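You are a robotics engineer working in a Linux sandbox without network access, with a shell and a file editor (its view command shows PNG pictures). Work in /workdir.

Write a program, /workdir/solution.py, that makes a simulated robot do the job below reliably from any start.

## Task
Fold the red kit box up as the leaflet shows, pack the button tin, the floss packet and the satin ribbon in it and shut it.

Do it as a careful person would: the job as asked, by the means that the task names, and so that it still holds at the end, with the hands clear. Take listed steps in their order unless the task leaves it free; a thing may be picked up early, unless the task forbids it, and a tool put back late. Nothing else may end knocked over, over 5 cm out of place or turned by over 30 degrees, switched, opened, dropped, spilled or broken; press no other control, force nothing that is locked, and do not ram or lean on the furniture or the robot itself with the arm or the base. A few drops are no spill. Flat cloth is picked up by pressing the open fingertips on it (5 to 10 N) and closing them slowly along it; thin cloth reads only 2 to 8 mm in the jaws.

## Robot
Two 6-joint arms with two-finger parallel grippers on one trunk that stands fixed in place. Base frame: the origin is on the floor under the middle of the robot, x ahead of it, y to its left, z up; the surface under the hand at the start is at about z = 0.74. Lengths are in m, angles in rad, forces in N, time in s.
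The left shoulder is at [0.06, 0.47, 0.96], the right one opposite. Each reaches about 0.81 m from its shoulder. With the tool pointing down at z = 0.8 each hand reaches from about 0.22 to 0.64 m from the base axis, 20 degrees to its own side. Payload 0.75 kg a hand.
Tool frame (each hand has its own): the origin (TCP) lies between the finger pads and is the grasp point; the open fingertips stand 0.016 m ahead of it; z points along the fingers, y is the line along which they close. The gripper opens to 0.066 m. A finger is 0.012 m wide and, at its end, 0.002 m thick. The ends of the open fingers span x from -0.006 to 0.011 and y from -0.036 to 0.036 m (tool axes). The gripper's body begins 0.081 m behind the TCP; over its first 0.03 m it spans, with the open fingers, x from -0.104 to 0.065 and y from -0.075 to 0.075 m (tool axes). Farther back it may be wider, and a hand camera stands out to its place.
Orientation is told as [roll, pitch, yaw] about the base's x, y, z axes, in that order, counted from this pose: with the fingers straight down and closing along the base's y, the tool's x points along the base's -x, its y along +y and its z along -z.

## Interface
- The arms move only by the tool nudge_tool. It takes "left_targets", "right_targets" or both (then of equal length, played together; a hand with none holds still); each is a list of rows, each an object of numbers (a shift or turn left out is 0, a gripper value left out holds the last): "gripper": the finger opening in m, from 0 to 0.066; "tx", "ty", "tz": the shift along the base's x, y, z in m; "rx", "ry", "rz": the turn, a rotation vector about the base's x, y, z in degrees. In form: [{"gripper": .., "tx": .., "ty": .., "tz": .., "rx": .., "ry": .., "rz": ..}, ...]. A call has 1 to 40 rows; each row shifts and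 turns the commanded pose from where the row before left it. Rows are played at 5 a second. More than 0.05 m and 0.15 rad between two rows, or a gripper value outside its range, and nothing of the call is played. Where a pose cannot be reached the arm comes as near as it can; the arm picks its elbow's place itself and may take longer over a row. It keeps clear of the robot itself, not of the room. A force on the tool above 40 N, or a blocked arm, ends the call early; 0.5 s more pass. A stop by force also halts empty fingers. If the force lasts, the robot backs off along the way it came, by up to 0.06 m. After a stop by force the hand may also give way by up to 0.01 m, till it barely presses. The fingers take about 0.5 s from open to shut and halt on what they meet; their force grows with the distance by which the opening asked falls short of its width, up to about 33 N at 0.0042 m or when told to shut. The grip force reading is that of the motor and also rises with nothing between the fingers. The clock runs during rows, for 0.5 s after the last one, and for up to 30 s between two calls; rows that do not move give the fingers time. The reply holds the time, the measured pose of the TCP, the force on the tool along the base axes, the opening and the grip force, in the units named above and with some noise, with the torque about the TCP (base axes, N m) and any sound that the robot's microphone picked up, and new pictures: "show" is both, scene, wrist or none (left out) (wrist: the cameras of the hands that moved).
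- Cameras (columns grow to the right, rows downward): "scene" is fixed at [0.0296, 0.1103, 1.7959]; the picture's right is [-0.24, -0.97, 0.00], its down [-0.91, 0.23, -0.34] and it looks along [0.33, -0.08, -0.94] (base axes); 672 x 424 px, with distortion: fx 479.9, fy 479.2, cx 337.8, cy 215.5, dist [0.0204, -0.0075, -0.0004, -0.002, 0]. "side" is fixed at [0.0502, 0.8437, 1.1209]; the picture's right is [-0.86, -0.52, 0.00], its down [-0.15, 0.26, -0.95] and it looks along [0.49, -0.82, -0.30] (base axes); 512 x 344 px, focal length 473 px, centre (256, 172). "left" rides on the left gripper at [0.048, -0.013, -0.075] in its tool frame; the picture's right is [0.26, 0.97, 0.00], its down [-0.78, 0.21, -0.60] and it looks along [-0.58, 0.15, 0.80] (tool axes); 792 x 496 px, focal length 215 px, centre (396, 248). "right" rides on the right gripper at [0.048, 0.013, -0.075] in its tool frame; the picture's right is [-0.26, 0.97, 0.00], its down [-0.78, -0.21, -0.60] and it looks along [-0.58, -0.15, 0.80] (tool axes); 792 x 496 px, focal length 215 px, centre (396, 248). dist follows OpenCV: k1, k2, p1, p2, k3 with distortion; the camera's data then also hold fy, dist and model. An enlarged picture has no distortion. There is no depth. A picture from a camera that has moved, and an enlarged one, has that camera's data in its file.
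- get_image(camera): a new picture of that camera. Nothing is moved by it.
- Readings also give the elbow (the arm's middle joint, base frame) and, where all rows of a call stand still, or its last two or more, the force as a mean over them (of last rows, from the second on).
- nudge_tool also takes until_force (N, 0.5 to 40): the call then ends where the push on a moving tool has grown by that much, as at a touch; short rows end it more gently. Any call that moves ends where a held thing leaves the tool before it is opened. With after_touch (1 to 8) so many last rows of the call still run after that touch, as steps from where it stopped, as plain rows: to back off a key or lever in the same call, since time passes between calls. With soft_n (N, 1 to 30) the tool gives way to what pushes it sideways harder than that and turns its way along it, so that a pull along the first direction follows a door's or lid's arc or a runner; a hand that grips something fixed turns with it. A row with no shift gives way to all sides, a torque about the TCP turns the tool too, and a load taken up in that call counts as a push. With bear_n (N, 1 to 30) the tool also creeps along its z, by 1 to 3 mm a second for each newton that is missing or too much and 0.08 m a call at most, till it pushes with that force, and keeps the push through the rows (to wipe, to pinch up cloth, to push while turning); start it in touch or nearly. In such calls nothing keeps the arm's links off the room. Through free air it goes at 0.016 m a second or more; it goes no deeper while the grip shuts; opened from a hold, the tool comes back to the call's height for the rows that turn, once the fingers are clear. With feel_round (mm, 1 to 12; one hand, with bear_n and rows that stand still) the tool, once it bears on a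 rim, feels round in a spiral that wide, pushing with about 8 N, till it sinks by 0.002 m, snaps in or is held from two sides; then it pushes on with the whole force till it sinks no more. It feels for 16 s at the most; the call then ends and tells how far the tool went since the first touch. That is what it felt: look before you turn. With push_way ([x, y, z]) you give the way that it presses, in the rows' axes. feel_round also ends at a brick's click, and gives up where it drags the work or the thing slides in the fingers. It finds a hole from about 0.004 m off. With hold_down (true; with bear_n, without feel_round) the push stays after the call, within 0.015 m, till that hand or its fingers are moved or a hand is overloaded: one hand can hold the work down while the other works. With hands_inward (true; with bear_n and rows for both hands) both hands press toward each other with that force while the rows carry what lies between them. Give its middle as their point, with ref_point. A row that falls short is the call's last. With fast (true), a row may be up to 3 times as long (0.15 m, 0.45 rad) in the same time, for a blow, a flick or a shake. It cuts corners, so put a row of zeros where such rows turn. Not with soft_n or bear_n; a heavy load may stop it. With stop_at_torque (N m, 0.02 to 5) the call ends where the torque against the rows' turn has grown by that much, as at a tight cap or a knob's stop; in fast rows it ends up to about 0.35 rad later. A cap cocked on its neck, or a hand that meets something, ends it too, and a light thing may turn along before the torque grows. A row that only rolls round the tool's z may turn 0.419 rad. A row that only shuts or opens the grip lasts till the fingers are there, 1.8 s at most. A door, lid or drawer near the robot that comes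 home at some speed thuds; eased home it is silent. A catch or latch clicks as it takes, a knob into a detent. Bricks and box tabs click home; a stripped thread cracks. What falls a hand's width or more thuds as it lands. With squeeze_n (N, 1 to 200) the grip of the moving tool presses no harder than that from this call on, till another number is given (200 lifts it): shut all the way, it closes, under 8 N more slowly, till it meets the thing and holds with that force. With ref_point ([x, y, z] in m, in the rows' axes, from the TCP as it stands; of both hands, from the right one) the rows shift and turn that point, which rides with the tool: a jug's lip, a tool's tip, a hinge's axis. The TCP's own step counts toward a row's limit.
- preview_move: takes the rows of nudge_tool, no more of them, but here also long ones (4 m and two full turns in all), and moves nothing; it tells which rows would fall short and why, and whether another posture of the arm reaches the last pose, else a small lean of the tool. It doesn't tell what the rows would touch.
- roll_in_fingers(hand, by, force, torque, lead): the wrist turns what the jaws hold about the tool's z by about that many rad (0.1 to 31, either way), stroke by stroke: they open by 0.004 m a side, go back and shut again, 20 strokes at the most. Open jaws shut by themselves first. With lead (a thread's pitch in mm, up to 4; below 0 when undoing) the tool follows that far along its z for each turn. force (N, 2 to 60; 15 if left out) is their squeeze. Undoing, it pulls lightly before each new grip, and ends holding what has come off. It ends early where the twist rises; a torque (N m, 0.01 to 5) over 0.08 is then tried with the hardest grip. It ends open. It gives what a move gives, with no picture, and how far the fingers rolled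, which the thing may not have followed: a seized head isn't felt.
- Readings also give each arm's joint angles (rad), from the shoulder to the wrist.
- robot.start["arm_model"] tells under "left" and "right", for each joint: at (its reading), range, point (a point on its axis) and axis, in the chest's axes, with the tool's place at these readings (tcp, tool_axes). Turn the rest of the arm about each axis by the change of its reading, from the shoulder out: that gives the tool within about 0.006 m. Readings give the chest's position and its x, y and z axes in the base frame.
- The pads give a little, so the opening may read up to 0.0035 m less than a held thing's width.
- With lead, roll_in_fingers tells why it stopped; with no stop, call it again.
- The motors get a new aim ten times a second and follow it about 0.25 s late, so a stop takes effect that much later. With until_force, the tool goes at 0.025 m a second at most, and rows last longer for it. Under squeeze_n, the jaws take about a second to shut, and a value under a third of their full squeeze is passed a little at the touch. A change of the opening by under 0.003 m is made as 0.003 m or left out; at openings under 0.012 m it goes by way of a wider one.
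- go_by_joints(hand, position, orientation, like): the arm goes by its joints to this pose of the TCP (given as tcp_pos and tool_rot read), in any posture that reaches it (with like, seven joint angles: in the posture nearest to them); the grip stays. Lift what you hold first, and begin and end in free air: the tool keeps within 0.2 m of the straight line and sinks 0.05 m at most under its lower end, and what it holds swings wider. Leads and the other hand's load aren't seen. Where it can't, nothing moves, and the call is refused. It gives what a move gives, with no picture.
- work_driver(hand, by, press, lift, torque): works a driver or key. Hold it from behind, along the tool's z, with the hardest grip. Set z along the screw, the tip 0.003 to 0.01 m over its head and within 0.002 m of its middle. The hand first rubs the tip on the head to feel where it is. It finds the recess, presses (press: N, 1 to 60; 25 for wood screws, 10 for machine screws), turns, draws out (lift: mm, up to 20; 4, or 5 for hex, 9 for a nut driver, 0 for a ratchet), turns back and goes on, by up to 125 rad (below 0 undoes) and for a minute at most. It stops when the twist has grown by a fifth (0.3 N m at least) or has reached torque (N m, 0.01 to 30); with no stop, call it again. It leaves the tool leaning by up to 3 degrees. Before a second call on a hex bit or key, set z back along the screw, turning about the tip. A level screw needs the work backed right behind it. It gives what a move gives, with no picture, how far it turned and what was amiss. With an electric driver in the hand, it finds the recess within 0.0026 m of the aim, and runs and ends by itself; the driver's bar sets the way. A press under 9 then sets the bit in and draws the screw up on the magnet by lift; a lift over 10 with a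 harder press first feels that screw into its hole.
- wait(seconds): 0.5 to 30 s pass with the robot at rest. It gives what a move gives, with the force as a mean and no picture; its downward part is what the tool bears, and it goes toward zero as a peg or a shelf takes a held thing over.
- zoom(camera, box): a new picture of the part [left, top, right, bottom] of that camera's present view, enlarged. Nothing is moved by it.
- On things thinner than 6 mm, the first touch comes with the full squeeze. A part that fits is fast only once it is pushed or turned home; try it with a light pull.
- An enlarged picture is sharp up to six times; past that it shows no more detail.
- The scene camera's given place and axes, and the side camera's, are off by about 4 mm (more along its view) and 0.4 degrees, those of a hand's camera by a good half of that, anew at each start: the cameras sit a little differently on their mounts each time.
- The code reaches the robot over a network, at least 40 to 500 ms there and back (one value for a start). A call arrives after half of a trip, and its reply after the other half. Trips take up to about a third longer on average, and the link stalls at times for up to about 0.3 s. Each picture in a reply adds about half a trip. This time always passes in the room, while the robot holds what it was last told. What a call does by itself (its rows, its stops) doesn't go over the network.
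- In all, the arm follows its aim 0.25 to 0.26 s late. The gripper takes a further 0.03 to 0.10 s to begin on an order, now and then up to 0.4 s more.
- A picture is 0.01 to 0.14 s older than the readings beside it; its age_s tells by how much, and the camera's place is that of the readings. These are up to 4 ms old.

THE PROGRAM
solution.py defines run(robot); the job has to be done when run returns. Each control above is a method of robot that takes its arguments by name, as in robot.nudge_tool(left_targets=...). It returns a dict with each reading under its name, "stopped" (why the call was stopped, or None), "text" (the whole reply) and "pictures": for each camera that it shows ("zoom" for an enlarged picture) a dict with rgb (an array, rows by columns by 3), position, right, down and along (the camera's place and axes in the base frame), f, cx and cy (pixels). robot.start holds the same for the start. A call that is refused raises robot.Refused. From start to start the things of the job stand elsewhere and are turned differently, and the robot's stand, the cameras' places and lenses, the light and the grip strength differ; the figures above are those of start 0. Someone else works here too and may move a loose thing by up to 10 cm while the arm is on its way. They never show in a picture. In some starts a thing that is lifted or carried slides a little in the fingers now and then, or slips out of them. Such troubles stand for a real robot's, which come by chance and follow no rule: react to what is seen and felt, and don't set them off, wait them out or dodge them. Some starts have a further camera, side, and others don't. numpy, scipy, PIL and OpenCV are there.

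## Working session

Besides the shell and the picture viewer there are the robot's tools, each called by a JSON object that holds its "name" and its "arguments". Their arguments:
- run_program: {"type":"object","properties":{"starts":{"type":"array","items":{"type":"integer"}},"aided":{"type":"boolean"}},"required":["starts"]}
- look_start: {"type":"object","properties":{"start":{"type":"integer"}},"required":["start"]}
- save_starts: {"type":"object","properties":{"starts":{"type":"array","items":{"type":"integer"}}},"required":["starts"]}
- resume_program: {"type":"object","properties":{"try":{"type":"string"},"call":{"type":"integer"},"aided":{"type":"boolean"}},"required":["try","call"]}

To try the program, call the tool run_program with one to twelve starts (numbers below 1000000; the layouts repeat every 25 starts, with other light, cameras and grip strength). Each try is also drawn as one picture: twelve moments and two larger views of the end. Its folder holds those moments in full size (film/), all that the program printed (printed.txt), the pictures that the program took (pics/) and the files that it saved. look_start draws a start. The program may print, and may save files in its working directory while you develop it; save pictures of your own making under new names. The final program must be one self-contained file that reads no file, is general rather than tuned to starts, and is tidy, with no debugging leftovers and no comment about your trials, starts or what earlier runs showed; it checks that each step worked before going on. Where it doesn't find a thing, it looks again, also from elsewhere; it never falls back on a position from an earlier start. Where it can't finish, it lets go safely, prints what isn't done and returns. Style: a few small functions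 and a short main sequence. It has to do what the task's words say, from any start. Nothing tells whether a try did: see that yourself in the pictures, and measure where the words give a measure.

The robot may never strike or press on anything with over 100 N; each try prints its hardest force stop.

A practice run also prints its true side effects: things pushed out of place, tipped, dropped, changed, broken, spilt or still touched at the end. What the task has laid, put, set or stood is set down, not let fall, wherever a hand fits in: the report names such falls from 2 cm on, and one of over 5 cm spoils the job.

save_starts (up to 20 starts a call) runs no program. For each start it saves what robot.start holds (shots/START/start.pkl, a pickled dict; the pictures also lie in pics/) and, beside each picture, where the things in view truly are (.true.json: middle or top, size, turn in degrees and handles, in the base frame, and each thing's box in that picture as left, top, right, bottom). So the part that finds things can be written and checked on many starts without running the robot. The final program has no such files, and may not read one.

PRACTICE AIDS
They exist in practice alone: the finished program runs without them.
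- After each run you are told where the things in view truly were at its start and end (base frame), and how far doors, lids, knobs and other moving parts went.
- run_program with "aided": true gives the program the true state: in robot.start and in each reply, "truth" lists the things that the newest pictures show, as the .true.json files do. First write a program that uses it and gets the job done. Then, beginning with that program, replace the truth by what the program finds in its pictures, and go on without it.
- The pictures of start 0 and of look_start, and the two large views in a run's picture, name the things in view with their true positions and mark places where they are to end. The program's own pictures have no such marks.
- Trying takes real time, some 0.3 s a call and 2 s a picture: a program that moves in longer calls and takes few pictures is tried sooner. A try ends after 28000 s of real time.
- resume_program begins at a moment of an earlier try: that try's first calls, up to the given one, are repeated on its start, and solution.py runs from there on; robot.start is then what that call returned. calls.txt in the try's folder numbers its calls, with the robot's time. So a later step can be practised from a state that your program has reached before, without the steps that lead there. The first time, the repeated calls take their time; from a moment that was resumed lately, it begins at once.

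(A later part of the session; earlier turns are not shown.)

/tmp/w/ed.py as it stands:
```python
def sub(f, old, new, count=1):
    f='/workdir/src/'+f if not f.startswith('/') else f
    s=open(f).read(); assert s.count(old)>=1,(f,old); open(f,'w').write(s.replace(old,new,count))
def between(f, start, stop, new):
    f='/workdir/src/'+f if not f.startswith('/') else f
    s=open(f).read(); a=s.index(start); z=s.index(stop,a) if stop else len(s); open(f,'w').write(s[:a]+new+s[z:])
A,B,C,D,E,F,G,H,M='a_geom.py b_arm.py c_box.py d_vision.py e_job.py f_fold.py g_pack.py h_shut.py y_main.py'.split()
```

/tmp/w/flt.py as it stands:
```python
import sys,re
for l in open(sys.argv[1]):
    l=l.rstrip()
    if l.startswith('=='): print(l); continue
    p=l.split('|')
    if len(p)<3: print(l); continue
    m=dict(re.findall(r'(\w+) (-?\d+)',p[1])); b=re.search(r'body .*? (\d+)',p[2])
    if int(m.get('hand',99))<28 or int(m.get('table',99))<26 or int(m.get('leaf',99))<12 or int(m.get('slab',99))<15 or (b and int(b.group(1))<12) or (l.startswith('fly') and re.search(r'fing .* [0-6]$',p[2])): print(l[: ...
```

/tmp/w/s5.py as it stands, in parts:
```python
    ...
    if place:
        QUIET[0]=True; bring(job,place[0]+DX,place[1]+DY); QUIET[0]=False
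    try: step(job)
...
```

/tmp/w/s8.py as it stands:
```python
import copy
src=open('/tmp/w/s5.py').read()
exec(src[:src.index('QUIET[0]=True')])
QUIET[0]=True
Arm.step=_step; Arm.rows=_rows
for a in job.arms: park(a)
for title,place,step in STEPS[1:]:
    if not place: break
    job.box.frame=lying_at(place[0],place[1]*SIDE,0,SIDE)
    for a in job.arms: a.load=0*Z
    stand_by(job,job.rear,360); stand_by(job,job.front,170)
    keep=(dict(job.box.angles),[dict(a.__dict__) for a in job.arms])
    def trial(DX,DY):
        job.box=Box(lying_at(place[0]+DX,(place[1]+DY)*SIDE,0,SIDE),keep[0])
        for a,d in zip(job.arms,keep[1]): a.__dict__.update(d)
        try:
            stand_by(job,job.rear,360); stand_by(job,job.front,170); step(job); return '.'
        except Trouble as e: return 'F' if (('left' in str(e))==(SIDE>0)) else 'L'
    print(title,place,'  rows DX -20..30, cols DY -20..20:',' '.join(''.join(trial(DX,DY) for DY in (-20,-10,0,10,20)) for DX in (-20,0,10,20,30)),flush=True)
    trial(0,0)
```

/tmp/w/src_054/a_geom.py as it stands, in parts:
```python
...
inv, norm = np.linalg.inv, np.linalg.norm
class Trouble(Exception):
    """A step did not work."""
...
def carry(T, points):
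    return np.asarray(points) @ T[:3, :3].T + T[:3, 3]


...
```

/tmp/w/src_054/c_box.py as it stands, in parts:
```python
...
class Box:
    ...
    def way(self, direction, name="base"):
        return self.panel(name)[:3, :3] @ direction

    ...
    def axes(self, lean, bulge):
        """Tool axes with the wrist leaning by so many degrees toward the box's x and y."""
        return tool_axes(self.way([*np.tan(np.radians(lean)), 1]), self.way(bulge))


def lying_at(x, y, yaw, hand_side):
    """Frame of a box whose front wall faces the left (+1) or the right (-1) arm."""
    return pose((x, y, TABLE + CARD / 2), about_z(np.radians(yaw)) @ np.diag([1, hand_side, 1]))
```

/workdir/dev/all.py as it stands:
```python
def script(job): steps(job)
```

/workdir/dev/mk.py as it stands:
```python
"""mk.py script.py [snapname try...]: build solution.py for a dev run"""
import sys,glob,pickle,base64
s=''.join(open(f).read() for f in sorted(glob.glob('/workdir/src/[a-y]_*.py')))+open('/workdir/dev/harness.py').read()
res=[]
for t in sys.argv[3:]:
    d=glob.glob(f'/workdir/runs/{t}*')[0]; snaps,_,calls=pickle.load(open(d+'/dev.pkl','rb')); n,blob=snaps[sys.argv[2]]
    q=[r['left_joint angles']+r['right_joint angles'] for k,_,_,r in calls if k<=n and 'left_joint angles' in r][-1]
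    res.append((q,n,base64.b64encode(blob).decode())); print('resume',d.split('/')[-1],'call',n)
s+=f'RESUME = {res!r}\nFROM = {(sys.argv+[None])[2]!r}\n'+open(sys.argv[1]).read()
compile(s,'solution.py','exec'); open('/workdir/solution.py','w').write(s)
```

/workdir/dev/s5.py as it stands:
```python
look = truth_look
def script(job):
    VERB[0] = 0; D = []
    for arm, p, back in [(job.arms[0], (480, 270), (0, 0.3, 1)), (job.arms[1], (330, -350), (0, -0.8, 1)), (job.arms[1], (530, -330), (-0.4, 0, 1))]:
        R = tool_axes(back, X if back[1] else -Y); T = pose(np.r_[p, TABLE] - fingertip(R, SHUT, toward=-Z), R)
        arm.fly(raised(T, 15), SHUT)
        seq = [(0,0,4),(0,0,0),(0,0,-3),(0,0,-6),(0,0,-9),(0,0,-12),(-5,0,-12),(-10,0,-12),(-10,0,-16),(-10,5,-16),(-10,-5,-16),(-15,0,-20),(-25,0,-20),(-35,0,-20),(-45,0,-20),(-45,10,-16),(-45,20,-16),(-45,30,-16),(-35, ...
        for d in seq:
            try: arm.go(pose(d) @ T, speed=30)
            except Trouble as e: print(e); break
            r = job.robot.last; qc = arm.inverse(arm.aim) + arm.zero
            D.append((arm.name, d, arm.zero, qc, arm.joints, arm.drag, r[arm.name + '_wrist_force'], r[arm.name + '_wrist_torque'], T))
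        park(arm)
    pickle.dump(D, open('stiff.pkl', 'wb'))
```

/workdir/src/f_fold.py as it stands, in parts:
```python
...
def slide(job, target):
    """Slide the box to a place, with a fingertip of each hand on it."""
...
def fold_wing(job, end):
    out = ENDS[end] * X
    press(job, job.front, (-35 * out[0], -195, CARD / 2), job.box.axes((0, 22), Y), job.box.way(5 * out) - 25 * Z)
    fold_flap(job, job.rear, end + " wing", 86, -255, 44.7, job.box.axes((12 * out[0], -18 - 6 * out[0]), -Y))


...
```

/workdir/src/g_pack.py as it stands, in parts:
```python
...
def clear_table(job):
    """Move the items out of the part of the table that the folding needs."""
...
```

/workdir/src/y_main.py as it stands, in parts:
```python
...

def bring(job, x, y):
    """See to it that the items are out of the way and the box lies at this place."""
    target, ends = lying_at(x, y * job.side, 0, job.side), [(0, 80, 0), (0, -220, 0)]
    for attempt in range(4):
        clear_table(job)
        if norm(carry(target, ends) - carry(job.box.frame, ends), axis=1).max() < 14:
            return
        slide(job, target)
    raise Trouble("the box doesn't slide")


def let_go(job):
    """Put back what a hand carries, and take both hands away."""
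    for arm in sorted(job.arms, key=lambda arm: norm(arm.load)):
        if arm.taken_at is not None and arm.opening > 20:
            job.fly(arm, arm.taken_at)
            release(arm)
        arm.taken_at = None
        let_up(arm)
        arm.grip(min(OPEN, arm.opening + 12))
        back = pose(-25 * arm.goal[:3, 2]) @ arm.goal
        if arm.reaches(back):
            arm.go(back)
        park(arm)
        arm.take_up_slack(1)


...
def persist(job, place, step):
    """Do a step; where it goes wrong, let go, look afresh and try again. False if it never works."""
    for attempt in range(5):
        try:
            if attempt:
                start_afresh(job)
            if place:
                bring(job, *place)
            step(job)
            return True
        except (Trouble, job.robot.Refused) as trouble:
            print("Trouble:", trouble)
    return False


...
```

```bash
cd /workdir; python3 - <<'EOF'
exec(open('/tmp/w/ed.py').read())
sub(F,"job.box.axes((0, 22), Y), job.box.way(5 * out) - 25 * Z)","job.box.axes((0, 28), Y), job.box.way(5 * out) - 25 * Z)")
between(M,"def bring(job","def let_go",'''def bring(job, place, tolerance):
    """See to it that the items are out of the way and the box lies at this place."""
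    target, ends = lying_at(place[0], place[1] * job.side, 0, job.side), [(0, 80, 0), (0, -220, 0)]
    for attempt in range(4):
        clear_table(job)
        if norm(carry(target, ends) - carry(job.box.frame, ends), axis=1).max() < tolerance:
            return
        slide(job, target)
        tolerance = 14
    raise Trouble("the box doesn't slide")


''')
sub(M,"bring(job, *place)","bring(job, place, tolerance=14 if attempt < 2 else 4)")
sub('/tmp/w/s5.py',"bring(job,place[0]+DX,place[1]+DY)","bring(job,(place[0]+DX,place[1]+DY),14)")
EOF
cat dev/harness.py; python3 dev/check.py 1 /tmp/w/s8.py | grep wing
```

```text
# ======================= DEV HARNESS =======================
import pickle, traceback, base64, inspect, time
np.set_printoptions(precision=1, suppress=True, linewidth=220)
def short_name(n, side):
    n = n[12:]; r, l = ('near', 'far') if side > 0 else ('far', 'near')
    n = n.replace('right', r).replace('left', l).replace('lid wing', 'wing')
    return {'front wall': 'front', 'wall top': 'rim', 'inner wall': 'inner', 'back wall': 'back', 'lid flap': 'flap'}.get(n, n)
class Proxy:
    def __init__(s, robot): s.r = robot; s.start = robot.start; s.Refused = robot.Refused; s.n = 0; s.truth = robot.start.get('truth'); s.last = robot.start; s.snaps = {}; s.looks = []; s.calls = []; s.known = {}
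    def __getattr__(s, name):
        def f(**kw):
            r = getattr(s.r, name)(**kw); s.n += 1
            if r.get('pictures'): s.truth = r.get('truth'); s.known.update({t['name']: t for t in s.truth or []})
            if 'clock' in r: s.last = r
            s.calls.append((s.n, name, kw, {k: v for k, v in r.items() if k != 'pictures'}))
            if r.get('heard') or r['stopped']: print(f'  #{s.n} !!', (r['stopped'] or '')[:150], r.get('heard') or '', where())
            return r
        return f
def where(): return '<'.join([s.function for s in inspect.stack(0)[2:9] if s.function not in ('send', 'go', 'play', 'f', 'look', 'survey', 'persist', 'run', '<lambda>')][:3])
def true_box(job):
    side = job.side; T = job.robot.truth or []; ang = dict(job.box.angles); piv = {}; c = None
    for t in T:
        if t['name'] == 'red kit box': c = t
        elif 'now' in t and t['name'].startswith('red kit box'):
            n = short_name(t['name'], side)
            if n in PANELS: piv[n] = 1000 * np.array(t['pivot'])
    for k, t in job.robot.known.items():
        if 'now' in t and k.startswith('red kit box'): ang[short_name(k, side)] = t['now']
    if 'red kit box inner wall' in job.robot.known: ang['inner'] += ang['rim']
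    G = getattr(job, 'G', np.eye(4)); b0 = Box(inv(G) @ job.box.frame, ang)
    def f(x):
        b = shifted(b0, x); e = [x * 1e-3]
        if c: e.append(b.frame[:2, 3] - 1000 * np.array(c['centre'][:2]))
        for n, p in piv.items():
            e.append(np.cross(p - b.spot(n, 0, 0), b.way(np.cross(PANELS[n][1], Z), n)) * (1 if PANELS[n][0] == 'base' or abs(ang[PANELS[n][0]]) < 2 else 0.3))
        return np.concatenate(e)
    return Box(G @ shifted(b0, least_squares(f, np.zeros(3)).x).frame, ang), c, set(piv)
def abbr(n): return ''.join(w[0] for w in n.split()) if ' ' in n else n
def place_of(b): return f"({b.frame[0,3]:.0f},{b.frame[1,3]:.0f},{b.yaw:.1f})"
def brief(b): return place_of(b) + ' ' + ' '.join(f"{abbr(n)}={a:.0f}" for n, a in b.angles.items() if abs(a) > 1.5)
_look, _agreement, _play, _find_item, _persist, _adjust = look, agreement, play, find_item, persist, adjust
LAST = {}; VERB = [0]
def agreement(view, box):
    LAST.update(view=view, box=box, agree=_agreement(view, box)); return LAST['agree']
def look(job, arm, *creases, doubt=3):
    belief = (job.box.frame, dict(job.box.angles)); LAST.pop('agree', None)
    try: _look(job, arm, *creases, doubt=doubt)
    finally:
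        if 'agree' in LAST:
            e = LAST['box']; b, c, seen = true_box(job); d = e.frame[:2, 3] - b.frame[:2, 3]
            job.robot.looks.append(dict(n=job.robot.n, arm=arm.name, camera=LAST['view'].camera, creases=creases, belief=belief, true=(b.frame, dict(b.angles)), seen=seen, doubt=doubt))
            odd = norm(d) > 3 or abs(e.yaw - b.yaw) > 1.2
            print(f'  #{job.robot.n} {"F" if arm is job.front else "L"}', *(f'{abbr(n)} {e.angles[n]:.0f}/{b.angles[n]:.0f}' for n in creases + ('flap',) * ('lid' in creases)), place_of(e) if odd or not creases else '',
                  f'ERR {d} {e.yaw - b.yaw:.1f}' if odd else '', f"a={LAST['agree']:.2f}" if LAST['agree'] < 0.7 else '', f"tilt {c['tilt']}" if c and c['tilt'] else '')
def adjust(job, shots):
    LAST['cal'] = (len(shots), round(_adjust(job, shots), 1)); return LAST['cal'][1]
def find_item(view, name, *a):
    p = _find_item(view, name, *a); r = JOB.robot; t = r.known.get(name); w = where(); tp = t and carry(getattr(JOB, 'G', np.eye(4)), 1000 * np.array(t['centre']))
    e = p[:2] - tp[:2] if t and p is not None else None
    if not {'clear_table', 'check_contents'} & set(w.split('<')[:2]) and 'contents_show' not in w or (e is not None and norm(e) > 12):
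        print(f'  #{r.n} {name.split()[1]}', p if p is None else p.round(), f'err {e}' if e is not None and norm(e) > 2.5 else '', f"true {tp} {t['yaw']} tilt {t['tilt']}" if t and (p is None or t['tilt']) else '', w.replace('sight<', '').split('<')[0])
    return p
def play(plans, **o):
    try: _play(plans, **o)
    finally:
      for self in plans:
        r = self.robot.last; e = self.tool[:3, 3] - self.goal[:3, 3]
        if VERB[0]: print(f"#{self.robot.n} t={r['clock']:.0f} {self.name[0]} {where()} err{e} rot{rotation_between(self.goal, self.tool)} F{np.array(r[self.name+'_wrist_force'])} w={self.opening:.1f}")
def snap(job, name):
    st = {k: v for k, v in job.__dict__.items() if k not in ('robot', 'arms', 'box')}
    job.robot.snaps[name] = (job.robot.n, pickle.dumps((st, [{k: v for k, v in a.__dict__.items() if k != 'robot'} for a in job.arms], job.box.frame, job.box.angles)))
def restore(job, n, blob):
    st, arms, frame, angles = pickle.loads(base64.b64decode(blob)); job.__dict__.update(st); job.box = Box(frame, angles); job.robot.n = n
    for a, d in zip(job.arms, arms): a.__dict__.update(d)
NAMES = 'cal near far ears hem front lock fear near_ear fwing nwing flap back tin floss ribbon shut'.split()
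def steps(job, last=None):
    for name, (_, place, step) in list(zip(NAMES, STEPS))[NAMES.index(FROM) + 1 if FROM in NAMES else 0:]:
        if not persist(job, place, step): print('GAVE UP', name); break
        if name == 'cal': job.G = job.box.frame @ inv(true_box(job)[0].frame); print('  cal', LAST['cal'], 'side', job.side, place_of(job.box), 'G', job.box.frame[:2, 3] - carry(inv(job.G), job.box.frame[:3, 3])[:2])
        snap(job, name); print(f'== {name} #{job.robot.n} t={job.robot.last["clock"]:.0f}')
        if name == last: return
    let_go(job); job.scene(); print('END', brief(true_box(job)[0]), f't={job.robot.last["clock"]:.0f}')
def tip_in_box(job, arm, finger=None):
    T = arm.tool; return carry(inv(job.box.frame), T[:3, 3] + fingertip(T[:3, :3], arm.opening, finger, [-Z])) + [0, 0, CARD / 2]
def force(job, arm): return inv(job.box.frame)[:3, :3] @ job.robot.last[arm.name + '_wrist_force']
def run(robot):
    global JOB
    robot = Proxy(robot); JOB = job = Job(robot)
    try:
        if RESUME: restore(job, *min(RESUME, key=lambda r: norm(np.subtract(r[0], robot.start['left_joint angles'] + robot.start['right_joint angles'])))[1:])
        if RESUME: snap(job, 'resumed')
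        script(job)
    except Exception: print(traceback.format_exc())
    pickle.dump((robot.snaps, robot.looks, robot.calls), open('dev.pkl', 'wb'))
    print('\n' * 3000)
fold the far wing (390, 130)   rows DX -20..30, cols DY -20..20: ..... ..... ..... ..... .....
fold the near wing (430, 170)   rows DX -20..30, cols DY -20..20: ..... ..... ..... F.... FF...
```

```bash
cd /workdir; python3 dev/check.py -1 /tmp/w/s5.py 0 0 > /tmp/w/o.txt; python3 /tmp/w/flt.py /tmp/w/o.txt | grep -A4 wing; grep FAIL /tmp/w/o.txt; python3 dev/mk.py dev/all.py
```

```text
== fold the far wing
press<fold_wing                        F n 7 |  table 38  |  body near back ear 9
== fold the near wing
press<fold_wing                        F n 7 |  table 38  |  body far back ear 9 fing far wing 22
== fold the lid's flap
fly<fly<push<crease                    L n 9 |  leaf 58  |  fing flap 1
== fold the back wall
go<raise_back_wall<fold_back_wall      L n30 |  table 28  |  body flap 1 fing flap 0
```

{"name": "run_program", "arguments": {"starts": [31,33,27,29,35,36,50,53,57,59], "aided": true}}

```text
start 31: the program ran to its end; ended at 1135 s after 431 calls; force stops 0; side effects: none; picture: runs/057_start31/film.png
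truly, at the start (base frame, m): red kit box middle [0.443, -0.066, 0.741], turned 5.0 degrees; button tin middle [0.654, 0.322, 0.749], turned 73.0 degrees; red kit box inside top [0.442, -0.065, 0.742], turned 5.0 degrees; floss packet middle [0.349, 0.343, 0.749], turned 29.0 degrees; satin ribbon middle [0.47, -0.402, 0.749], turned 156.0 degrees; red kit box lid middle [0.424, 0.151, 0.741], turned to 0.0 degrees (shut 90.0, open 0.0); red kit box left lid wing middle [0.326, 0.146, 0.741], turned to 0.0 degrees (shut 90.0, open 0.0); red kit box lid flap middle [0.416, 0.253, 0.741], turned to 0.0 degrees (shut 90.0, open 0.0); red kit box back wall middle [0.433, 0.044, 0.741], turned to -0.0 degrees (shut 90.0, open 0.0); red kit box left back ear middle [0.327, 0.034, 0.741], turned to 0.0 degrees (shut 90.0, open 0.0); red kit box right lid wing middle [0.522, 0.163, 0.741], turned to 0.0 degrees (shut 90.0, open 0.0); red kit box left side middle [0.336, -0.075, 0.741], turned to -0.0 degrees (shut 90.0, open 0.0); red kit box right back ear middle [0.54, 0.052, 0.741], turned to 0.0 degrees (shut 90.0, open 0.0); red kit box left front ear middle [0.346, -0.187, 0.741], turned to -0.0 degrees (shut 90.0, open 0.0); red kit box front wall middle [0.452, -0.177, 0.741], turned to -0.0 degrees (shut 90.0, open 0.0); red kit box wall top middle [0.454, -0.205, 0.741], turned to -0.0 degrees (shut 90.0, open 0.0)
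truly, at the end (base frame, m): red kit box middle [0.401, -0.003, 0.741], turned -1.0 degrees; button tin middle [0.432, 0.034, 0.751], turned 89.0 degrees; red kit box inside top [0.401, -0.001, 0.742], turned -1.0 degrees; floss packet middle [0.37, 0.016, 0.751], turned 89.0 degrees; satin ribbon middle [0.413, -0.048, 0.751], turned -115.0 degrees; red kit box left front ear middle [0.348, -0.084, 0.767], turned to 89.6 degrees (shut 90.0, open 0.0); red kit box wall top middle [0.4, -0.085, 0.793], turned to 91.3 degrees (shut 90.0, open 0.0)
truly, parts that move: red kit box lid turns from 90 (shut) to 0 (open) degrees: 0 at the start, -1.1 to 91.6 on the way, 91.6 at the end; red kit box left lid wing turns from 90 (shut) to 0 (open) degrees: 0 at the start, 0 to 157.4 on the way, 93.5 at the end; red kit box lid flap turns from 90 (shut) to 0 (open) degrees: 0 at the start, 0 to 129.1 on the way, 88.3 at the end; red kit box back wall turns from 90 (shut) to 0 (open) degrees: -0 at the start, -0.2 to 90.6 on the way, 88.4 at the end; red kit box left back ear turns from 90 (shut) to 0 (open) degrees: 0 at the start, -19.6 to 166.3 on the way, 96.7 at the end; red kit box right lid wing turns from 90 (shut) to 0 (open) degrees: 0 at the start, 0 to 155 on the way, 91.9 at the end; red kit box left side turns from 90 (shut) to 0 (open) degrees: -0 at the start, -0 to 146.1 on the way, 89.4 at the end; red kit box right back ear turns from 90 (shut) to 0 (open) degrees: 0 at the start, -7.9 to 163.1 on the way, 95.3 at the end

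start 33: the program ran to its end; ended at 1325 s after 498 calls; force stops 0; side effects: none; picture: runs/057_start33/film.png
truly, at the start (base frame, m): red kit box middle [0.357, 0.119, 0.741], turned -40.0 degrees; button tin middle [0.32, 0.353, 0.749], turned 16.0 degrees; red kit box inside top [0.358, 0.12, 0.742], turned -40.0 degrees; floss packet middle [0.385, 0.513, 0.749], turned -75.0 degrees; satin ribbon middle [0.573, -0.221, 0.749], turned 169.0 degrees; red kit box wall top middle [0.268, 0.013, 0.741], turned to -0.0 degrees (shut 90.0, open 0.0); red kit box front wall middle [0.286, 0.034, 0.741], turned to -0.0 degrees (shut 90.0, open 0.0); red kit box inner wall middle [0.25, -0.009, 0.741], turned to -0.0 degrees (shut 90.0, open 0.0); red kit box right front ear middle [0.367, -0.035, 0.741], turned to -0.0 degrees (shut 90.0, open 0.0); red kit box left front ear middle [0.204, 0.102, 0.741], turned to -0.0 degrees (shut 90.0, open 0.0); red kit box left lid wing middle [0.425, 0.352, 0.741], turned to 0.0 degrees (shut 90.0, open 0.0); red kit box right side middle [0.439, 0.05, 0.741], turned to -0.0 degrees (shut 90.0, open 0.0); red kit box left back ear middle [0.346, 0.272, 0.741], turned to 0.0 degrees (shut 90.0, open 0.0); red kit box left side middle [0.275, 0.188, 0.741], turned to -0.0 degrees (shut 90.0, open 0.0); red kit box lid middle [0.497, 0.286, 0.741], turned to 0.0 degrees (shut 90.0, open 0.0); red kit box back wall middle [0.428, 0.204, 0.741], turned to -0.0 degrees (shut 90.0, open 0.0)
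truly, at the end (base frame, m): red kit box middle [0.398, -0.013, 0.741], turned -1.0 degrees; button tin middle [0.43, 0.013, 0.751], turned 89.0 degrees; red kit box inside top [0.398, -0.011, 0.742], turned -1.0 degrees; floss packet middle [0.371, 0.004, 0.751], turned -91.0 degrees; satin ribbon middle [0.412, -0.055, 0.751], turned 81.0 degrees; corner post middle [0.32, -0.75, 0.793], turned -90.0 degrees; corner post middle [0.32, -0.81, 0.793], turned -90.0 degrees; door panel middle [0.436, -0.775, 0.793], turned -90.0 degrees; red kit box wall top middle [0.397, -0.095, 0.793], turned to 89.4 degrees (shut 90.0, open 0.0); red kit box left front ear middle [0.345, -0.094, 0.767], turned to 89.6 degrees (shut 90.0, open 0.0); corner post middle [0.32, -0.87, 0.793], turned -90.0 degrees; red kit box front wall middle [0.397, -0.097, 0.767], turned to 89.5 degrees (shut 90.0, open 0.0)
truly, parts that move: red kit box wall top turns from 90 (shut) to 0 (open) degrees: -0 at the start, -0.5 to 90.9 on the way, 89.4 at the end; red kit box front wall turns from 90 (shut) to 0 (open) degrees: -0 at the start, -0 to 90.5 on the way, 89.5 at the end; red kit box inner wall turns from 90 (shut) to 0 (open) degrees: -0 at the start, -0.1 to 124.5 on the way, 89.8 at the end; red kit box right front ear turns from 90 (shut) to 0 (open) degrees: -0 at the start, -5.7 to 130 on the way, 89.6 at the end; red kit box left front ear turns from 90 (shut) to 0 (open) degrees: -0 at the start, -25.6 to 134.1 on the way, 89.6 at the end; red kit box left lid wing turns from 90 (shut) to 0 (open) degrees: 0 at the start, 0 to 151.7 on the way, 89.9 at the end; red kit box right side turns from 90 (shut) to 0 (open) degrees: -0 at the start, -0 to 140.4 on the way, 89.7 at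 the end; red kit box left back ear turns from 90 (shut) to 0 (open) degrees: 0 at the start, -25.5 to 164.7 on the way, 96.4 at the end

start 27: the program ran to its end; ended at 1960 s after 642 calls; force stops 0; side effects: none; picture: runs/057_start27/film.png
truly, at the start (base frame, m): red kit box middle [0.369, 0.084, 0.741], turned 161.0 degrees; button tin middle [0.514, 0.343, 0.749], turned -37.0 degrees; red kit box inside top [0.369, 0.083, 0.742], turned 161.0 degrees; floss packet middle [0.376, 0.35, 0.749], turned -64.0 degrees; satin ribbon middle [0.601, -0.417, 0.749], turned -30.0 degrees; red kit box front wall middle [0.406, 0.189, 0.741], turned to -0.0 degrees (shut 90.0, open 0.0); red kit box wall top middle [0.415, 0.216, 0.741], turned to -0.0 degrees (shut 90.0, open 0.0); red kit box right front ear middle [0.305, 0.225, 0.741], turned to -0.0 degrees (shut 90.0, open 0.0); red kit box inner wall middle [0.424, 0.242, 0.741], turned to -0.0 degrees (shut 90.0, open 0.0); red kit box lid middle [0.298, -0.121, 0.741], turned to -0.0 degrees (shut 90.0, open 0.0); red kit box right side middle [0.268, 0.119, 0.741], turned to -0.0 degrees (shut 90.0, open 0.0); red kit box back wall middle [0.333, -0.02, 0.741], turned to -0.0 degrees (shut 90.0, open 0.0); red kit box right lid wing middle [0.204, -0.093, 0.741], turned to 0.0 degrees (shut 90.0, open 0.0); red kit box right back ear middle [0.232, 0.015, 0.741], turned to 0.0 degrees (shut 90.0, open 0.0); red kit box left front ear middle [0.507, 0.155, 0.741], turned to -0.0 degrees (shut 90.0, open 0.0); red kit box left lid wing middle [0.389, -0.157, 0.741], turned to 0.0 degrees (shut 90.0, open 0.0)
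truly, at the end (base frame, m): red kit box middle [0.41, 0.003, 0.741], turned 180.0 degrees; button tin middle [0.436, 0.033, 0.751], turned -91.0 degrees; red kit box inside top [0.41, 0.001, 0.742], turned 180.0 degrees; floss packet middle [0.379, 0.024, 0.751], turned -90.0 degrees; satin ribbon middle [0.423, -0.04, 0.751], turned 61.0 degrees; corner post middle [0.37, -0.85, 0.793], turned -90.0 degrees; red kit box right front ear middle [0.359, 0.085, 0.767], turned to 89.6 degrees (shut 90.0, open 0.0); red kit box wall top middle [0.411, 0.085, 0.793], turned to 91.6 degrees (shut 90.0, open 0.0)
truly, parts that move: red kit box front wall turns from 90 (shut) to 0 (open) degrees: -0 at the start, -0 to 90.5 on the way, 89.5 at the end; red kit box wall top turns from 90 (shut) to 0 (open) degrees: -0 at the start, -0.1 to 93.1 on the way, 91.6 at the end; red kit box right front ear turns from 90 (shut) to 0 (open) degrees: -0 at the start, -27.7 to 133.9 on the way, 89.6 at the end; red kit box inner wall turns from 90 (shut) to 0 (open) degrees: -0 at the start, -0.2 to 124.6 on the way, 87.6 at the end; red kit box lid turns from 90 (shut) to 0 (open) degrees: -0 at the start, -1 to 92.3 on the way, 92.3 at the end; red kit box right side turns from 90 (shut) to 0 (open) degrees: -0 at the start, -0 to 149.7 on the way, 89.4 at the end; red kit box back wall turns from 90 (shut) to 0 (open) degrees: -0 at the start, -0.9 to 90.6 on the way, 87.9 at the end; red kit box right lid wing turns from 90 (shut) to 0 (open) degrees: 0 at the start, 0 to 157.1 on the way, 93.4 at the end

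start 29: the program ran to its end; ended at 1256 s after 454 calls; force stops 0; side effects: none; picture: runs/057_start29/film.png
truly, at the start (base frame, m): red kit box middle [0.46, 0.158, 0.741], turned 160.0 degrees; button tin middle [0.624, 0.293, 0.75], turned 162.0 degrees; red kit box inside top [0.46, 0.156, 0.742], turned 160.0 degrees; floss packet middle [0.367, 0.383, 0.749], turned 165.0 degrees; satin ribbon middle [0.441, -0.322, 0.749], turned 167.0 degrees; red kit box right front ear middle [0.399, 0.299, 0.741], turned to -0.0 degrees (shut 90.0, open 0.0); red kit box wall top middle [0.508, 0.288, 0.741], turned to 0.0 degrees (shut 90.0, open 0.0); red kit box inner wall middle [0.518, 0.314, 0.741], turned to 0.0 degrees (shut 90.0, open 0.0); red kit box right lid wing middle [0.291, -0.016, 0.741], turned to 0.0 degrees (shut 90.0, open 0.0); red kit box right side middle [0.36, 0.195, 0.741], turned to -0.0 degrees (shut 90.0, open 0.0); red kit box front wall middle [0.499, 0.261, 0.741], turned to -0.0 degrees (shut 90.0, open 0.0); red kit box lid middle [0.384, -0.047, 0.741], turned to 0.0 degrees (shut 90.0, open 0.0); red kit box right back ear middle [0.322, 0.092, 0.741], turned to 0.0 degrees (shut 90.0, open 0.0); red kit box lid flap middle [0.348, -0.143, 0.741], turned to 0.0 degrees (shut 90.0, open 0.0); red kit box back wall middle [0.421, 0.054, 0.741], turned to -0.0 degrees (shut 90.0, open 0.0); red kit box left lid wing middle [0.475, -0.084, 0.741], turned to 0.0 degrees (shut 90.0, open 0.0)
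truly, at the end (base frame, m): red kit box middle [0.404, 0.007, 0.741], turned -180.0 degrees; button tin middle [0.43, 0.035, 0.751], turned -89.0 degrees; red kit box inside top [0.404, 0.006, 0.742], turned -180.0 degrees; floss packet middle [0.371, 0.027, 0.751], turned 90.0 degrees; satin ribbon middle [0.419, -0.034, 0.751], turned 77.0 degrees; corner post middle [0.37, -0.85, 0.793], turned -90.0 degrees; red kit box right front ear middle [0.351, 0.089, 0.767], turned to 89.6 degrees (shut 90.0, open 0.0); red kit box wall top middle [0.403, 0.09, 0.793], turned to 92.1 degrees (shut 90.0, open 0.0)
truly, parts that move: red kit box right front ear turns from 90 (shut) to 0 (open) degrees: -0 at the start, -31.2 to 133 on the way, 89.6 at the end; red kit box wall top turns from 90 (shut) to 0 (open) degrees: 0 at the start, 0 to 111.8 on the way, 92.1 at the end; red kit box inner wall turns from 90 (shut) to 0 (open) degrees: 0 at the start, -0.1 to 115.2 on the way, 87.1 at the end; red kit box right lid wing turns from 90 (shut) to 0 (open) degrees: 0 at the start, 0 to 159.4 on the way, 94.7 at the end; red kit box right side turns from 90 (shut) to 0 (open) degrees: -0 at the start, -0 to 150.8 on the way, 89.5 at the end; red kit box front wall turns from 90 (shut) to 0 (open) degrees: -0 at the start, -0 to 90.5 on the way, 89.5 at the end; red kit box lid turns from 90 (shut) to 0 (open) degrees: 0 at the start, -1 to 92.2 on the way, 92.2 at the end; red kit box right back ear turns from 90 (shut) to 0 (open) degrees: 0 at the start, -31.1 to 166 on the way, 97.5 at the end

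start 35: the program ran to its end; ended at 1326 s after 451 calls; force stops 0; side effects: none; picture: runs/057_start35/film.png
truly, at the start (base frame, m): red kit box middle [0.483, 0.045, 0.741], turned -174.0 degrees; button tin middle [0.686, 0.218, 0.749], turned -99.0 degrees; red kit box inside top [0.483, 0.044, 0.742], turned -174.0 degrees; floss packet middle [0.6, 0.321, 0.749], turned -133.0 degrees; satin ribbon middle [0.487, -0.374, 0.749], turned -15.0 degrees; red kit box right back ear middle [0.389, -0.076, 0.741], turned to 0.0 degrees (shut 90.0, open 0.0); red kit box right lid wing middle [0.41, -0.186, 0.741], turned to 0.0 degrees (shut 90.0, open 0.0); red kit box right side middle [0.376, 0.033, 0.741], turned to -0.0 degrees (shut 90.0, open 0.0); red kit box back wall middle [0.495, -0.065, 0.741], turned to -0.0 degrees (shut 90.0, open 0.0); red kit box lid middle [0.507, -0.171, 0.741], turned to 0.0 degrees (shut 90.0, open 0.0); red kit box right front ear middle [0.364, 0.144, 0.741], turned to -0.0 degrees (shut 90.0, open 0.0); red kit box lid flap middle [0.519, -0.273, 0.741], turned to 0.0 degrees (shut 90.0, open 0.0); red kit box wall top middle [0.467, 0.184, 0.741], turned to -0.0 degrees (shut 90.0, open 0.0); red kit box left back ear middle [0.601, -0.052, 0.741], turned to 0.0 degrees (shut 90.0, open 0.0); red kit box inner wall middle [0.464, 0.211, 0.741], turned to -0.0 degrees (shut 90.0, open 0.0); red kit box front wall middle [0.47, 0.155, 0.741], turned to -0.0 degrees (shut 90.0, open 0.0)
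truly, at the end (base frame, m): red kit box middle [0.396, 0.001, 0.741], turned -179.0 degrees; button tin middle [0.425, 0.039, 0.751], turned -89.0 degrees; red kit box inside top [0.396, 0.0, 0.742], turned -179.0 degrees; floss packet middle [0.364, 0.02, 0.751], turned -89.0 degrees; satin ribbon middle [0.41, -0.042, 0.751], turned -104.0 degrees; red kit box right back ear middle [0.344, -0.079, 0.767], turned to 96.0 degrees (shut 90.0, open 0.0); red kit box wall top middle [0.395, 0.083, 0.793], turned to 91.0 degrees (shut 90.0, open 0.0)
truly, parts that move: red kit box right back ear turns from 90 (shut) to 0 (open) degrees: 0 at the start, -23.5 to 167 on the way, 96 at the end; red kit box right lid wing turns from 90 (shut) to 0 (open) degrees: 0 at the start, 0 to 159 on the way, 94.6 at the end; red kit box right side turns from 90 (shut) to 0 (open) degrees: -0 at the start, -0 to 147.4 on the way, 89.4 at the end; red kit box back wall turns from 90 (shut) to 0 (open) degrees: -0 at the start, -0.1 to 90.6 on the way, 88.3 at the end; red kit box lid turns from 90 (shut) to 0 (open) degrees: 0 at the start, -1.1 to 92.4 on the way, 92.4 at the end; red kit box right front ear turns from 90 (shut) to 0 (open) degrees: -0 at the start, -23.5 to 132.1 on the way, 89.6 at the end; red kit box lid flap turns from 90 (shut) to 0 (open) degrees: 0 at the start, 0 to 118.7 on the way, 87.6 at the end; red kit box wall top turns from 90 (shut) to 0 (open) degrees: -0 at the start, -0.2 to 92.6 on the way, 91 at the end

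start 36: the program ran to its end; ended at 1289 s after 462 calls; force stops 0; side effects: none; picture: runs/057_start36/film.png
truly, at the start (base frame, m): red kit box middle [0.436, 0.205, 0.741], turned 169.0 degrees; button tin middle [0.302, 0.509, 0.749], turned -132.0 degrees; red kit box inside top [0.435, 0.204, 0.742], turned 169.0 degrees; floss packet middle [0.311, 0.43, 0.749], turned 3.0 degrees; satin ribbon middle [0.435, -0.315, 0.749], turned -163.0 degrees; red kit box right lid wing middle [0.296, 0.007, 0.741], turned to 0.0 degrees (shut 90.0, open 0.0); red kit box right back ear middle [0.309, 0.118, 0.741], turned to 0.0 degrees (shut 90.0, open 0.0); red kit box lid middle [0.393, -0.008, 0.741], turned to 0.0 degrees (shut 90.0, open 0.0); red kit box back wall middle [0.414, 0.097, 0.741], turned to -0.0 degrees (shut 90.0, open 0.0); red kit box lid flap middle [0.372, -0.109, 0.741], turned to 0.0 degrees (shut 90.0, open 0.0); red kit box right front ear middle [0.353, 0.335, 0.741], turned to -0.0 degrees (shut 90.0, open 0.0); red kit box right side middle [0.331, 0.226, 0.741], turned to -0.0 degrees (shut 90.0, open 0.0); red kit box inner wall middle [0.468, 0.369, 0.741], turned to -0.0 degrees (shut 90.0, open 0.0); red kit box left lid wing middle [0.488, -0.031, 0.741], turned to 0.0 degrees (shut 90.0, open 0.0); red kit box wall top middle [0.463, 0.341, 0.741], turned to -0.0 degrees (shut 90.0, open 0.0); red kit box front wall middle [0.457, 0.314, 0.741], turned to -0.0 degrees (shut 90.0, open 0.0)
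truly, at the end (base frame, m): red kit box middle [0.395, 0.002, 0.741], turned -179.0 degrees; button tin middle [0.422, 0.03, 0.751], turned -88.0 degrees; red kit box inside top [0.395, 0.001, 0.742], turned -179.0 degrees; floss packet middle [0.363, 0.017, 0.751], turned 91.0 degrees; satin ribbon middle [0.41, -0.04, 0.751], turned -72.0 degrees; corner post middle [0.32, -0.75, 0.793], turned -90.0 degrees; corner post middle [0.32, -0.81, 0.793], turned -90.0 degrees; door panel middle [0.436, -0.775, 0.793], turned -90.0 degrees; corner post middle [0.32, -0.87, 0.793], turned -90.0 degrees; window panel middle [0.544, -0.775, 0.793], turned -90.0 degrees
truly, parts that move: red kit box right lid wing turns from 90 (shut) to 0 (open) degrees: 0 at the start, 0 to 156.1 on the way, 92.7 at the end; red kit box right back ear turns from 90 (shut) to 0 (open) degrees: 0 at the start, -22.8 to 166.5 on the way, 97.2 at the end; red kit box lid turns from 90 (shut) to 0 (open) degrees: 0 at the start, -1 to 92.1 on the way, 92.1 at the end; red kit box back wall turns from 90 (shut) to 0 (open) degrees: -0 at the start, -0.2 to 90.6 on the way, 88.5 at the end; red kit box lid flap turns from 90 (shut) to 0 (open) degrees: 0 at the start, 0 to 123.5 on the way, 87.9 at the end; red kit box right front ear turns from 90 (shut) to 0 (open) degrees: -0 at the start, -22.9 to 133.3 on the way, 89.6 at the end; red kit box right side turns from 90 (shut) to 0 (open) degrees: -0 at the start, -0 to 147.2 on the way, 89.4 at the end; red kit box inner wall turns from 90 (shut) to 0 (open) degrees: -0 at the start, -0.1 to 115 on the way, 87.1 at the end

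start 50: the program ran to its end; ended at 1131 s after 419 calls; force stops 1, the hardest at 40 N; side effects: none; picture: runs/057_start50/film.png
truly, at the start (base frame, m): red kit box middle [0.405, 0.036, 0.741], turned 175.0 degrees; button tin middle [0.358, 0.318, 0.749], turned 24.0 degrees; red kit box inside top [0.405, 0.035, 0.742], turned 175.0 degrees; floss packet middle [0.544, 0.387, 0.749], turned -134.0 degrees; satin ribbon middle [0.414, -0.467, 0.749], turned -1.0 degrees; red kit box inner wall middle [0.42, 0.202, 0.741], turned to -0.0 degrees (shut 90.0, open 0.0); red kit box wall top middle [0.417, 0.174, 0.741], turned to -0.0 degrees (shut 90.0, open 0.0); red kit box front wall middle [0.415, 0.146, 0.741], turned to -0.0 degrees (shut 90.0, open 0.0); red kit box right front ear middle [0.309, 0.156, 0.741], turned to -0.0 degrees (shut 90.0, open 0.0); red kit box right back ear middle [0.289, -0.064, 0.741], turned to 0.0 degrees (shut 90.0, open 0.0); red kit box right lid wing middle [0.288, -0.176, 0.741], turned to 0.0 degrees (shut 90.0, open 0.0); red kit box back wall middle [0.396, -0.074, 0.741], turned to -0.0 degrees (shut 90.0, open 0.0); red kit box lid middle [0.386, -0.181, 0.741], turned to 0.0 degrees (shut 90.0, open 0.0); red kit box left front ear middle [0.521, 0.138, 0.741], turned to -0.0 degrees (shut 90.0, open 0.0); red kit box right side middle [0.299, 0.045, 0.741], turned to -0.0 degrees (shut 90.0, open 0.0); red kit box left lid wing middle [0.484, -0.193, 0.741], turned to 0.0 degrees (shut 90.0, open 0.0)
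truly, at the end (base frame, m): red kit box middle [0.402, 0.0, 0.741], turned -179.0 degrees; button tin middle [0.431, 0.03, 0.751], turned 91.0 degrees; red kit box inside top [0.403, -0.001, 0.742], turned -179.0 degrees; floss packet middle [0.372, 0.021, 0.751], turned -89.0 degrees; satin ribbon middle [0.419, -0.047, 0.751], turned -90.0 degrees; red kit box wall top middle [0.401, 0.083, 0.793], turned to 95.3 degrees (shut 90.0, open 0.0); red kit box right front ear middle [0.349, 0.082, 0.767], turned to 89.6 degrees (shut 90.0, open 0.0)
truly, parts that move: red kit box inner wall turns from 90 (shut) to 0 (open) degrees: -0 at the start, -0.1 to 92.2 on the way, 83.9 at the end; red kit box wall top turns from 90 (shut) to 0 (open) degrees: -0 at the start, -0 to 108.4 on the way, 95.3 at the end; red kit box front wall turns from 90 (shut) to 0 (open) degrees: -0 at the start, -0 to 90.6 on the way, 89.5 at the end; red kit box right front ear turns from 90 (shut) to 0 (open) degrees: -0 at the start, -23.4 to 133.3 on the way, 89.6 at the end; red kit box right back ear turns from 90 (shut) to 0 (open) degrees: 0 at the start, -23.4 to 162.8 on the way, 96.2 at the end; red kit box right lid wing turns from 90 (shut) to 0 (open) degrees: 0 at the start, 0 to 158.1 on the way, 93.9 at the end; red kit box back wall turns from 90 (shut) to 0 (open) degrees: -0 at the start, -1.4 to 90.6 on the way, 88.5 at the end; red kit box lid turns from 90 (shut) to 0 (open) degrees: 0 at the start, -1.1 to 92.8 on the way, 92.8 at the end

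start 53: the program ran to its end; ended at 33 s after 21 calls; force stops 0; side effects: none; picture: runs/057_start53/film.png
truly, at the start (base frame, m): red kit box middle [0.502, 0.2, 0.741], turned 161.0 degrees; button tin middle [0.6, 0.381, 0.751], turned 104.0 degrees; red kit box inside top [0.501, 0.199, 0.742], turned 161.0 degrees; floss packet middle [0.718, 0.427, 0.749], turned -29.0 degrees; satin ribbon middle [0.455, -0.302, 0.749], turned -123.0 degrees; red kit box right front ear middle [0.437, 0.34, 0.741], turned to -0.0 degrees (shut 90.0, open 0.0); red kit box right side middle [0.4, 0.235, 0.741], turned to -0.0 degrees (shut 90.0, open 0.0); red kit box front wall middle [0.537, 0.305, 0.741], turned to -0.0 degrees (shut 90.0, open 0.0); red kit box wall top middle [0.547, 0.332, 0.741], turned to -0.0 degrees (shut 90.0, open 0.0); red kit box inner wall middle [0.556, 0.358, 0.741], turned to -0.0 degrees (shut 90.0, open 0.0); red kit box right back ear middle [0.365, 0.13, 0.741], turned to 0.0 degrees (shut 90.0, open 0.0); red kit box right lid wing middle [0.337, 0.022, 0.741], turned to 0.0 degrees (shut 90.0, open 0.0); red kit box back wall middle [0.466, 0.095, 0.741], turned to -0.0 degrees (shut 90.0, open 0.0); red kit box left front ear middle [0.639, 0.271, 0.741], turned to -0.0 degrees (shut 90.0, open 0.0); red kit box left side middle [0.603, 0.165, 0.741], turned to 0.0 degrees (shut 90.0, open 0.0); red kit box lid middle [0.431, -0.006, 0.741], turned to 0.0 degrees (shut 90.0, open 0.0)
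truly, at the end (base frame, m): red kit box middle [0.502, 0.2, 0.741], turned 161.0 degrees; button tin middle [0.6, 0.381, 0.751], turned 104.0 degrees; red kit box inside top [0.501, 0.199, 0.742], turned 161.0 degrees; floss packet middle [0.718, 0.427, 0.749], turned -29.0 degrees; satin ribbon middle [0.455, -0.302, 0.749], turned -123.0 degrees; red kit box right lid wing middle [0.337, 0.022, 0.741], turned to 0.0 degrees (shut 90.0, open 0.0); red kit box right front ear middle [0.437, 0.34, 0.741], turned to -0.0 degrees (shut 90.0, open 0.0); red kit box right back ear middle [0.365, 0.13, 0.741], turned to 0.0 degrees (shut 90.0, open 0.0); red kit box lid middle [0.431, -0.006, 0.741], turned to 0.0 degrees (shut 90.0, open 0.0); red kit box lid flap middle [0.398, -0.103, 0.741], turned to 0.0 degrees (shut 90.0, open 0.0); red kit box right side middle [0.4, 0.235, 0.741], turned to -0.0 degrees (shut 90.0, open 0.0); red kit box back wall middle [0.466, 0.095, 0.741], turned to -0.0 degrees (shut 90.0, open 0.0); red kit box inner wall middle [0.556, 0.358, 0.741], turned to -0.0 degrees (shut 90.0, open 0.0); red kit box left lid wing middle [0.523, -0.041, 0.741], turned to 0.0 degrees (shut 90.0, open 0.0); red kit box wall top middle [0.547, 0.332, 0.741], turned to -0.0 degrees (shut 90.0, open 0.0); red kit box front wall middle [0.537, 0.305, 0.741], turned to -0.0 degrees (shut 90.0, open 0.0)
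truly, parts that move: red kit box right front ear turns from 90 (shut) to 0 (open) degrees: -0 at the start, -0 to -0 on the way, -0 at the end; red kit box right side turns from 90 (shut) to 0 (open) degrees: -0 at the start, -0 to -0 on the way, -0 at the end; red kit box front wall turns from 90 (shut) to 0 (open) degrees: -0 at the start, -0 to -0 on the way, -0 at the end; red kit box wall top turns from 90 (shut) to 0 (open) degrees: -0 at the start, -0 to -0 on the way, -0 at the end; red kit box inner wall turns from 90 (shut) to 0 (open) degrees: -0 at the start, -0 to -0 on the way, -0 at the end; red kit box right back ear turns from 90 (shut) to 0 (open) degrees: 0 at the start, 0 to 0 on the way, 0 at the end; red kit box right lid wing turns from 90 (shut) to 0 (open) degrees: 0 at the start, 0 to 0 on the way, 0 at the end; red kit box back wall turns from 90 (shut) to 0 (open) degrees: -0 at the start, -0 to -0 on the way, -0 at the end

start 57: the program ran to its end; ended at 1137 s after 421 calls; force stops 0; side effects: none; picture: runs/057_start57/film.png
truly, at the start (base frame, m): red kit box middle [0.459, 0.079, 0.741], turned -176.0 degrees; button tin middle [0.623, 0.314, 0.749], turned -178.0 degrees; red kit box inside top [0.459, 0.078, 0.742], turned -176.0 degrees; floss packet middle [0.489, 0.352, 0.749], turned -9.0 degrees; satin ribbon middle [0.565, -0.452, 0.749], turned 145.0 degrees; red kit box inner wall middle [0.446, 0.246, 0.741], turned to -0.0 degrees (shut 90.0, open 0.0); red kit box wall top middle [0.448, 0.218, 0.741], turned to -0.0 degrees (shut 90.0, open 0.0); red kit box front wall middle [0.45, 0.19, 0.741], turned to -0.0 degrees (shut 90.0, open 0.0); red kit box right front ear middle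 [0.344, 0.182, 0.741], turned to -0.0 degrees (shut 90.0, open 0.0); red kit box right back ear middle [0.361, -0.038, 0.741], turned to 0.0 degrees (shut 90.0, open 0.0); red kit box right lid wing middle [0.378, -0.149, 0.741], turned to 0.0 degrees (shut 90.0, open 0.0); red kit box left front ear middle [0.556, 0.199, 0.741], turned to -0.0 degrees (shut 90.0, open 0.0); red kit box right side middle [0.352, 0.071, 0.741], turned to -0.0 degrees (shut 90.0, open 0.0); red kit box back wall middle [0.467, -0.031, 0.741], turned to -0.0 degrees (shut 90.0, open 0.0); red kit box lid middle [0.475, -0.138, 0.741], turned to 0.0 degrees (shut 90.0, open 0.0); red kit box left side middle [0.565, 0.088, 0.741], turned to -0.0 degrees (shut 90.0, open 0.0)
truly, at the end (base frame, m): red kit box middle [0.4, -0.004, 0.741], turned -177.0 degrees; button tin middle [0.425, 0.029, 0.751], turned -87.0 degrees; red kit box inside top [0.4, -0.005, 0.742], turned -177.0 degrees; floss packet middle [0.368, 0.015, 0.751], turned -86.0 degrees; satin ribbon middle [0.416, -0.046, 0.751], turned 57.0 degrees; red kit box right back ear middle [0.35, -0.085, 0.767], turned to 97.3 degrees (shut 90.0, open 0.0)
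truly, parts that move: red kit box inner wall turns from 90 (shut) to 0 (open) degrees: -0 at the start, -0.1 to 99.1 on the way, 83.2 at the end; red kit box wall top turns from 90 (shut) to 0 (open) degrees: -0 at the start, -0 to 112.7 on the way, 96 at the end; red kit box front wall turns from 90 (shut) to 0 (open) degrees: -0 at the start, -0 to 90.5 on the way, 89.5 at the end; red kit box right front ear turns from 90 (shut) to 0 (open) degrees: -0 at the start, -27.7 to 133.6 on the way, 89.6 at the end; red kit box right back ear turns from 90 (shut) to 0 (open) degrees: 0 at the start, -27.7 to 164 on the way, 97.3 at the end; red kit box right lid wing turns from 90 (shut) to 0 (open) degrees: 0 at the start, 0 to 159.8 on the way, 95 at the end; red kit box left front ear turns from 90 (shut) to 0 (open) degrees: -0 at the start, -11.6 to 132.4 on the way, 89.6 at the end; red kit box right side turns from 90 (shut) to 0 (open) degrees: -0 at the start, -0 to 149.5 on the way, 90.1 at the end

start 59: the program ran to its end; ended at 1233 s after 427 calls; force stops 0; side effects: none; picture: runs/057_start59/film.png
truly, at the start (base frame, m): red kit box middle [0.436, -0.056, 0.741], turned 11.0 degrees; button tin middle [0.652, 0.386, 0.749], turned 138.0 degrees; red kit box inside top [0.435, -0.055, 0.742], turned 11.0 degrees; floss packet middle [0.439, 0.378, 0.749], turned 170.0 degrees; satin ribbon middle [0.473, -0.321, 0.749], turned -15.0 degrees; red kit box left side middle [0.33, -0.075, 0.741], turned to 0.0 degrees (shut 90.0, open 0.0); red kit box left front ear middle [0.351, -0.185, 0.741], turned to -0.0 degrees (shut 90.0, open 0.0); red kit box lid flap middle [0.377, 0.259, 0.741], turned to 0.0 degrees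 (shut 90.0, open 0.0); red kit box front wall middle [0.456, -0.165, 0.741], turned to -0.0 degrees (shut 90.0, open 0.0); red kit box wall top middle [0.461, -0.193, 0.741], turned to -0.0 degrees (shut 90.0, open 0.0); red kit box left back ear middle [0.31, 0.033, 0.741], turned to 0.0 degrees (shut 90.0, open 0.0); red kit box inner wall middle [0.466, -0.22, 0.741], turned to -0.0 degrees (shut 90.0, open 0.0); red kit box right lid wing middle [0.491, 0.18, 0.741], turned to 0.0 degrees (shut 90.0, open 0.0); red kit box lid middle [0.396, 0.158, 0.741], turned to 0.0 degrees (shut 90.0, open 0.0); red kit box back wall middle [0.415, 0.053, 0.741], turned to -0.0 degrees (shut 90.0, open 0.0); red kit box right side middle [0.541, -0.036, 0.741], turned to -0.0 degrees (shut 90.0, open 0.0)
truly, at the end (base frame, m): red kit box middle [0.405, -0.007, 0.741], turned -1.0 degrees; button tin middle [0.435, 0.021, 0.751], turned 89.0 degrees; red kit box inside top [0.405, -0.005, 0.742], turned -1.0 degrees; floss packet middle [0.378, 0.012, 0.751], turned -92.0 degrees; satin ribbon middle [0.418, -0.045, 0.751], turned 74.0 degrees; red kit box wall top middle [0.403, -0.089, 0.793], turned to 93.9 degrees (shut 90.0, open 0.0); red kit box left front ear middle [0.351, -0.088, 0.767], turned to 89.6 degrees (shut 90.0, open 0.0)
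truly, parts that move: red kit box left side turns from 90 (shut) to 0 (open) degrees: 0 at the start, 0 to 147 on the way, 89.6 at the end; red kit box left front ear turns from 90 (shut) to 0 (open) degrees: -0 at the start, -22.3 to 133 on the way, 89.6 at the end; red kit box lid flap turns from 90 (shut) to 0 (open) degrees: 0 at the start, 0 to 124.4 on the way, 87.5 at the end; red kit box front wall turns from 90 (shut) to 0 (open) degrees: -0 at the start, -0 to 90.5 on the way, 89.5 at the end; red kit box wall top turns from 90 (shut) to 0 (open) degrees: -0 at the start, -0 to 105.7 on the way, 93.9 at the end; red kit box left back ear turns from 90 (shut) to 0 (open) degrees: 0 at the start, -22.3 to 164.3 on the way, 96.5 at the end; red kit box inner wall turns from 90 (shut) to 0 (open) degrees: -0 at the start, -0.1 to 104.3 on the way, 85.2 at the end; red kit box right lid wing turns from 90 (shut) to 0 (open) degrees: 0 at the start, 0 to 151.2 on the way, 89.6 at the end
```

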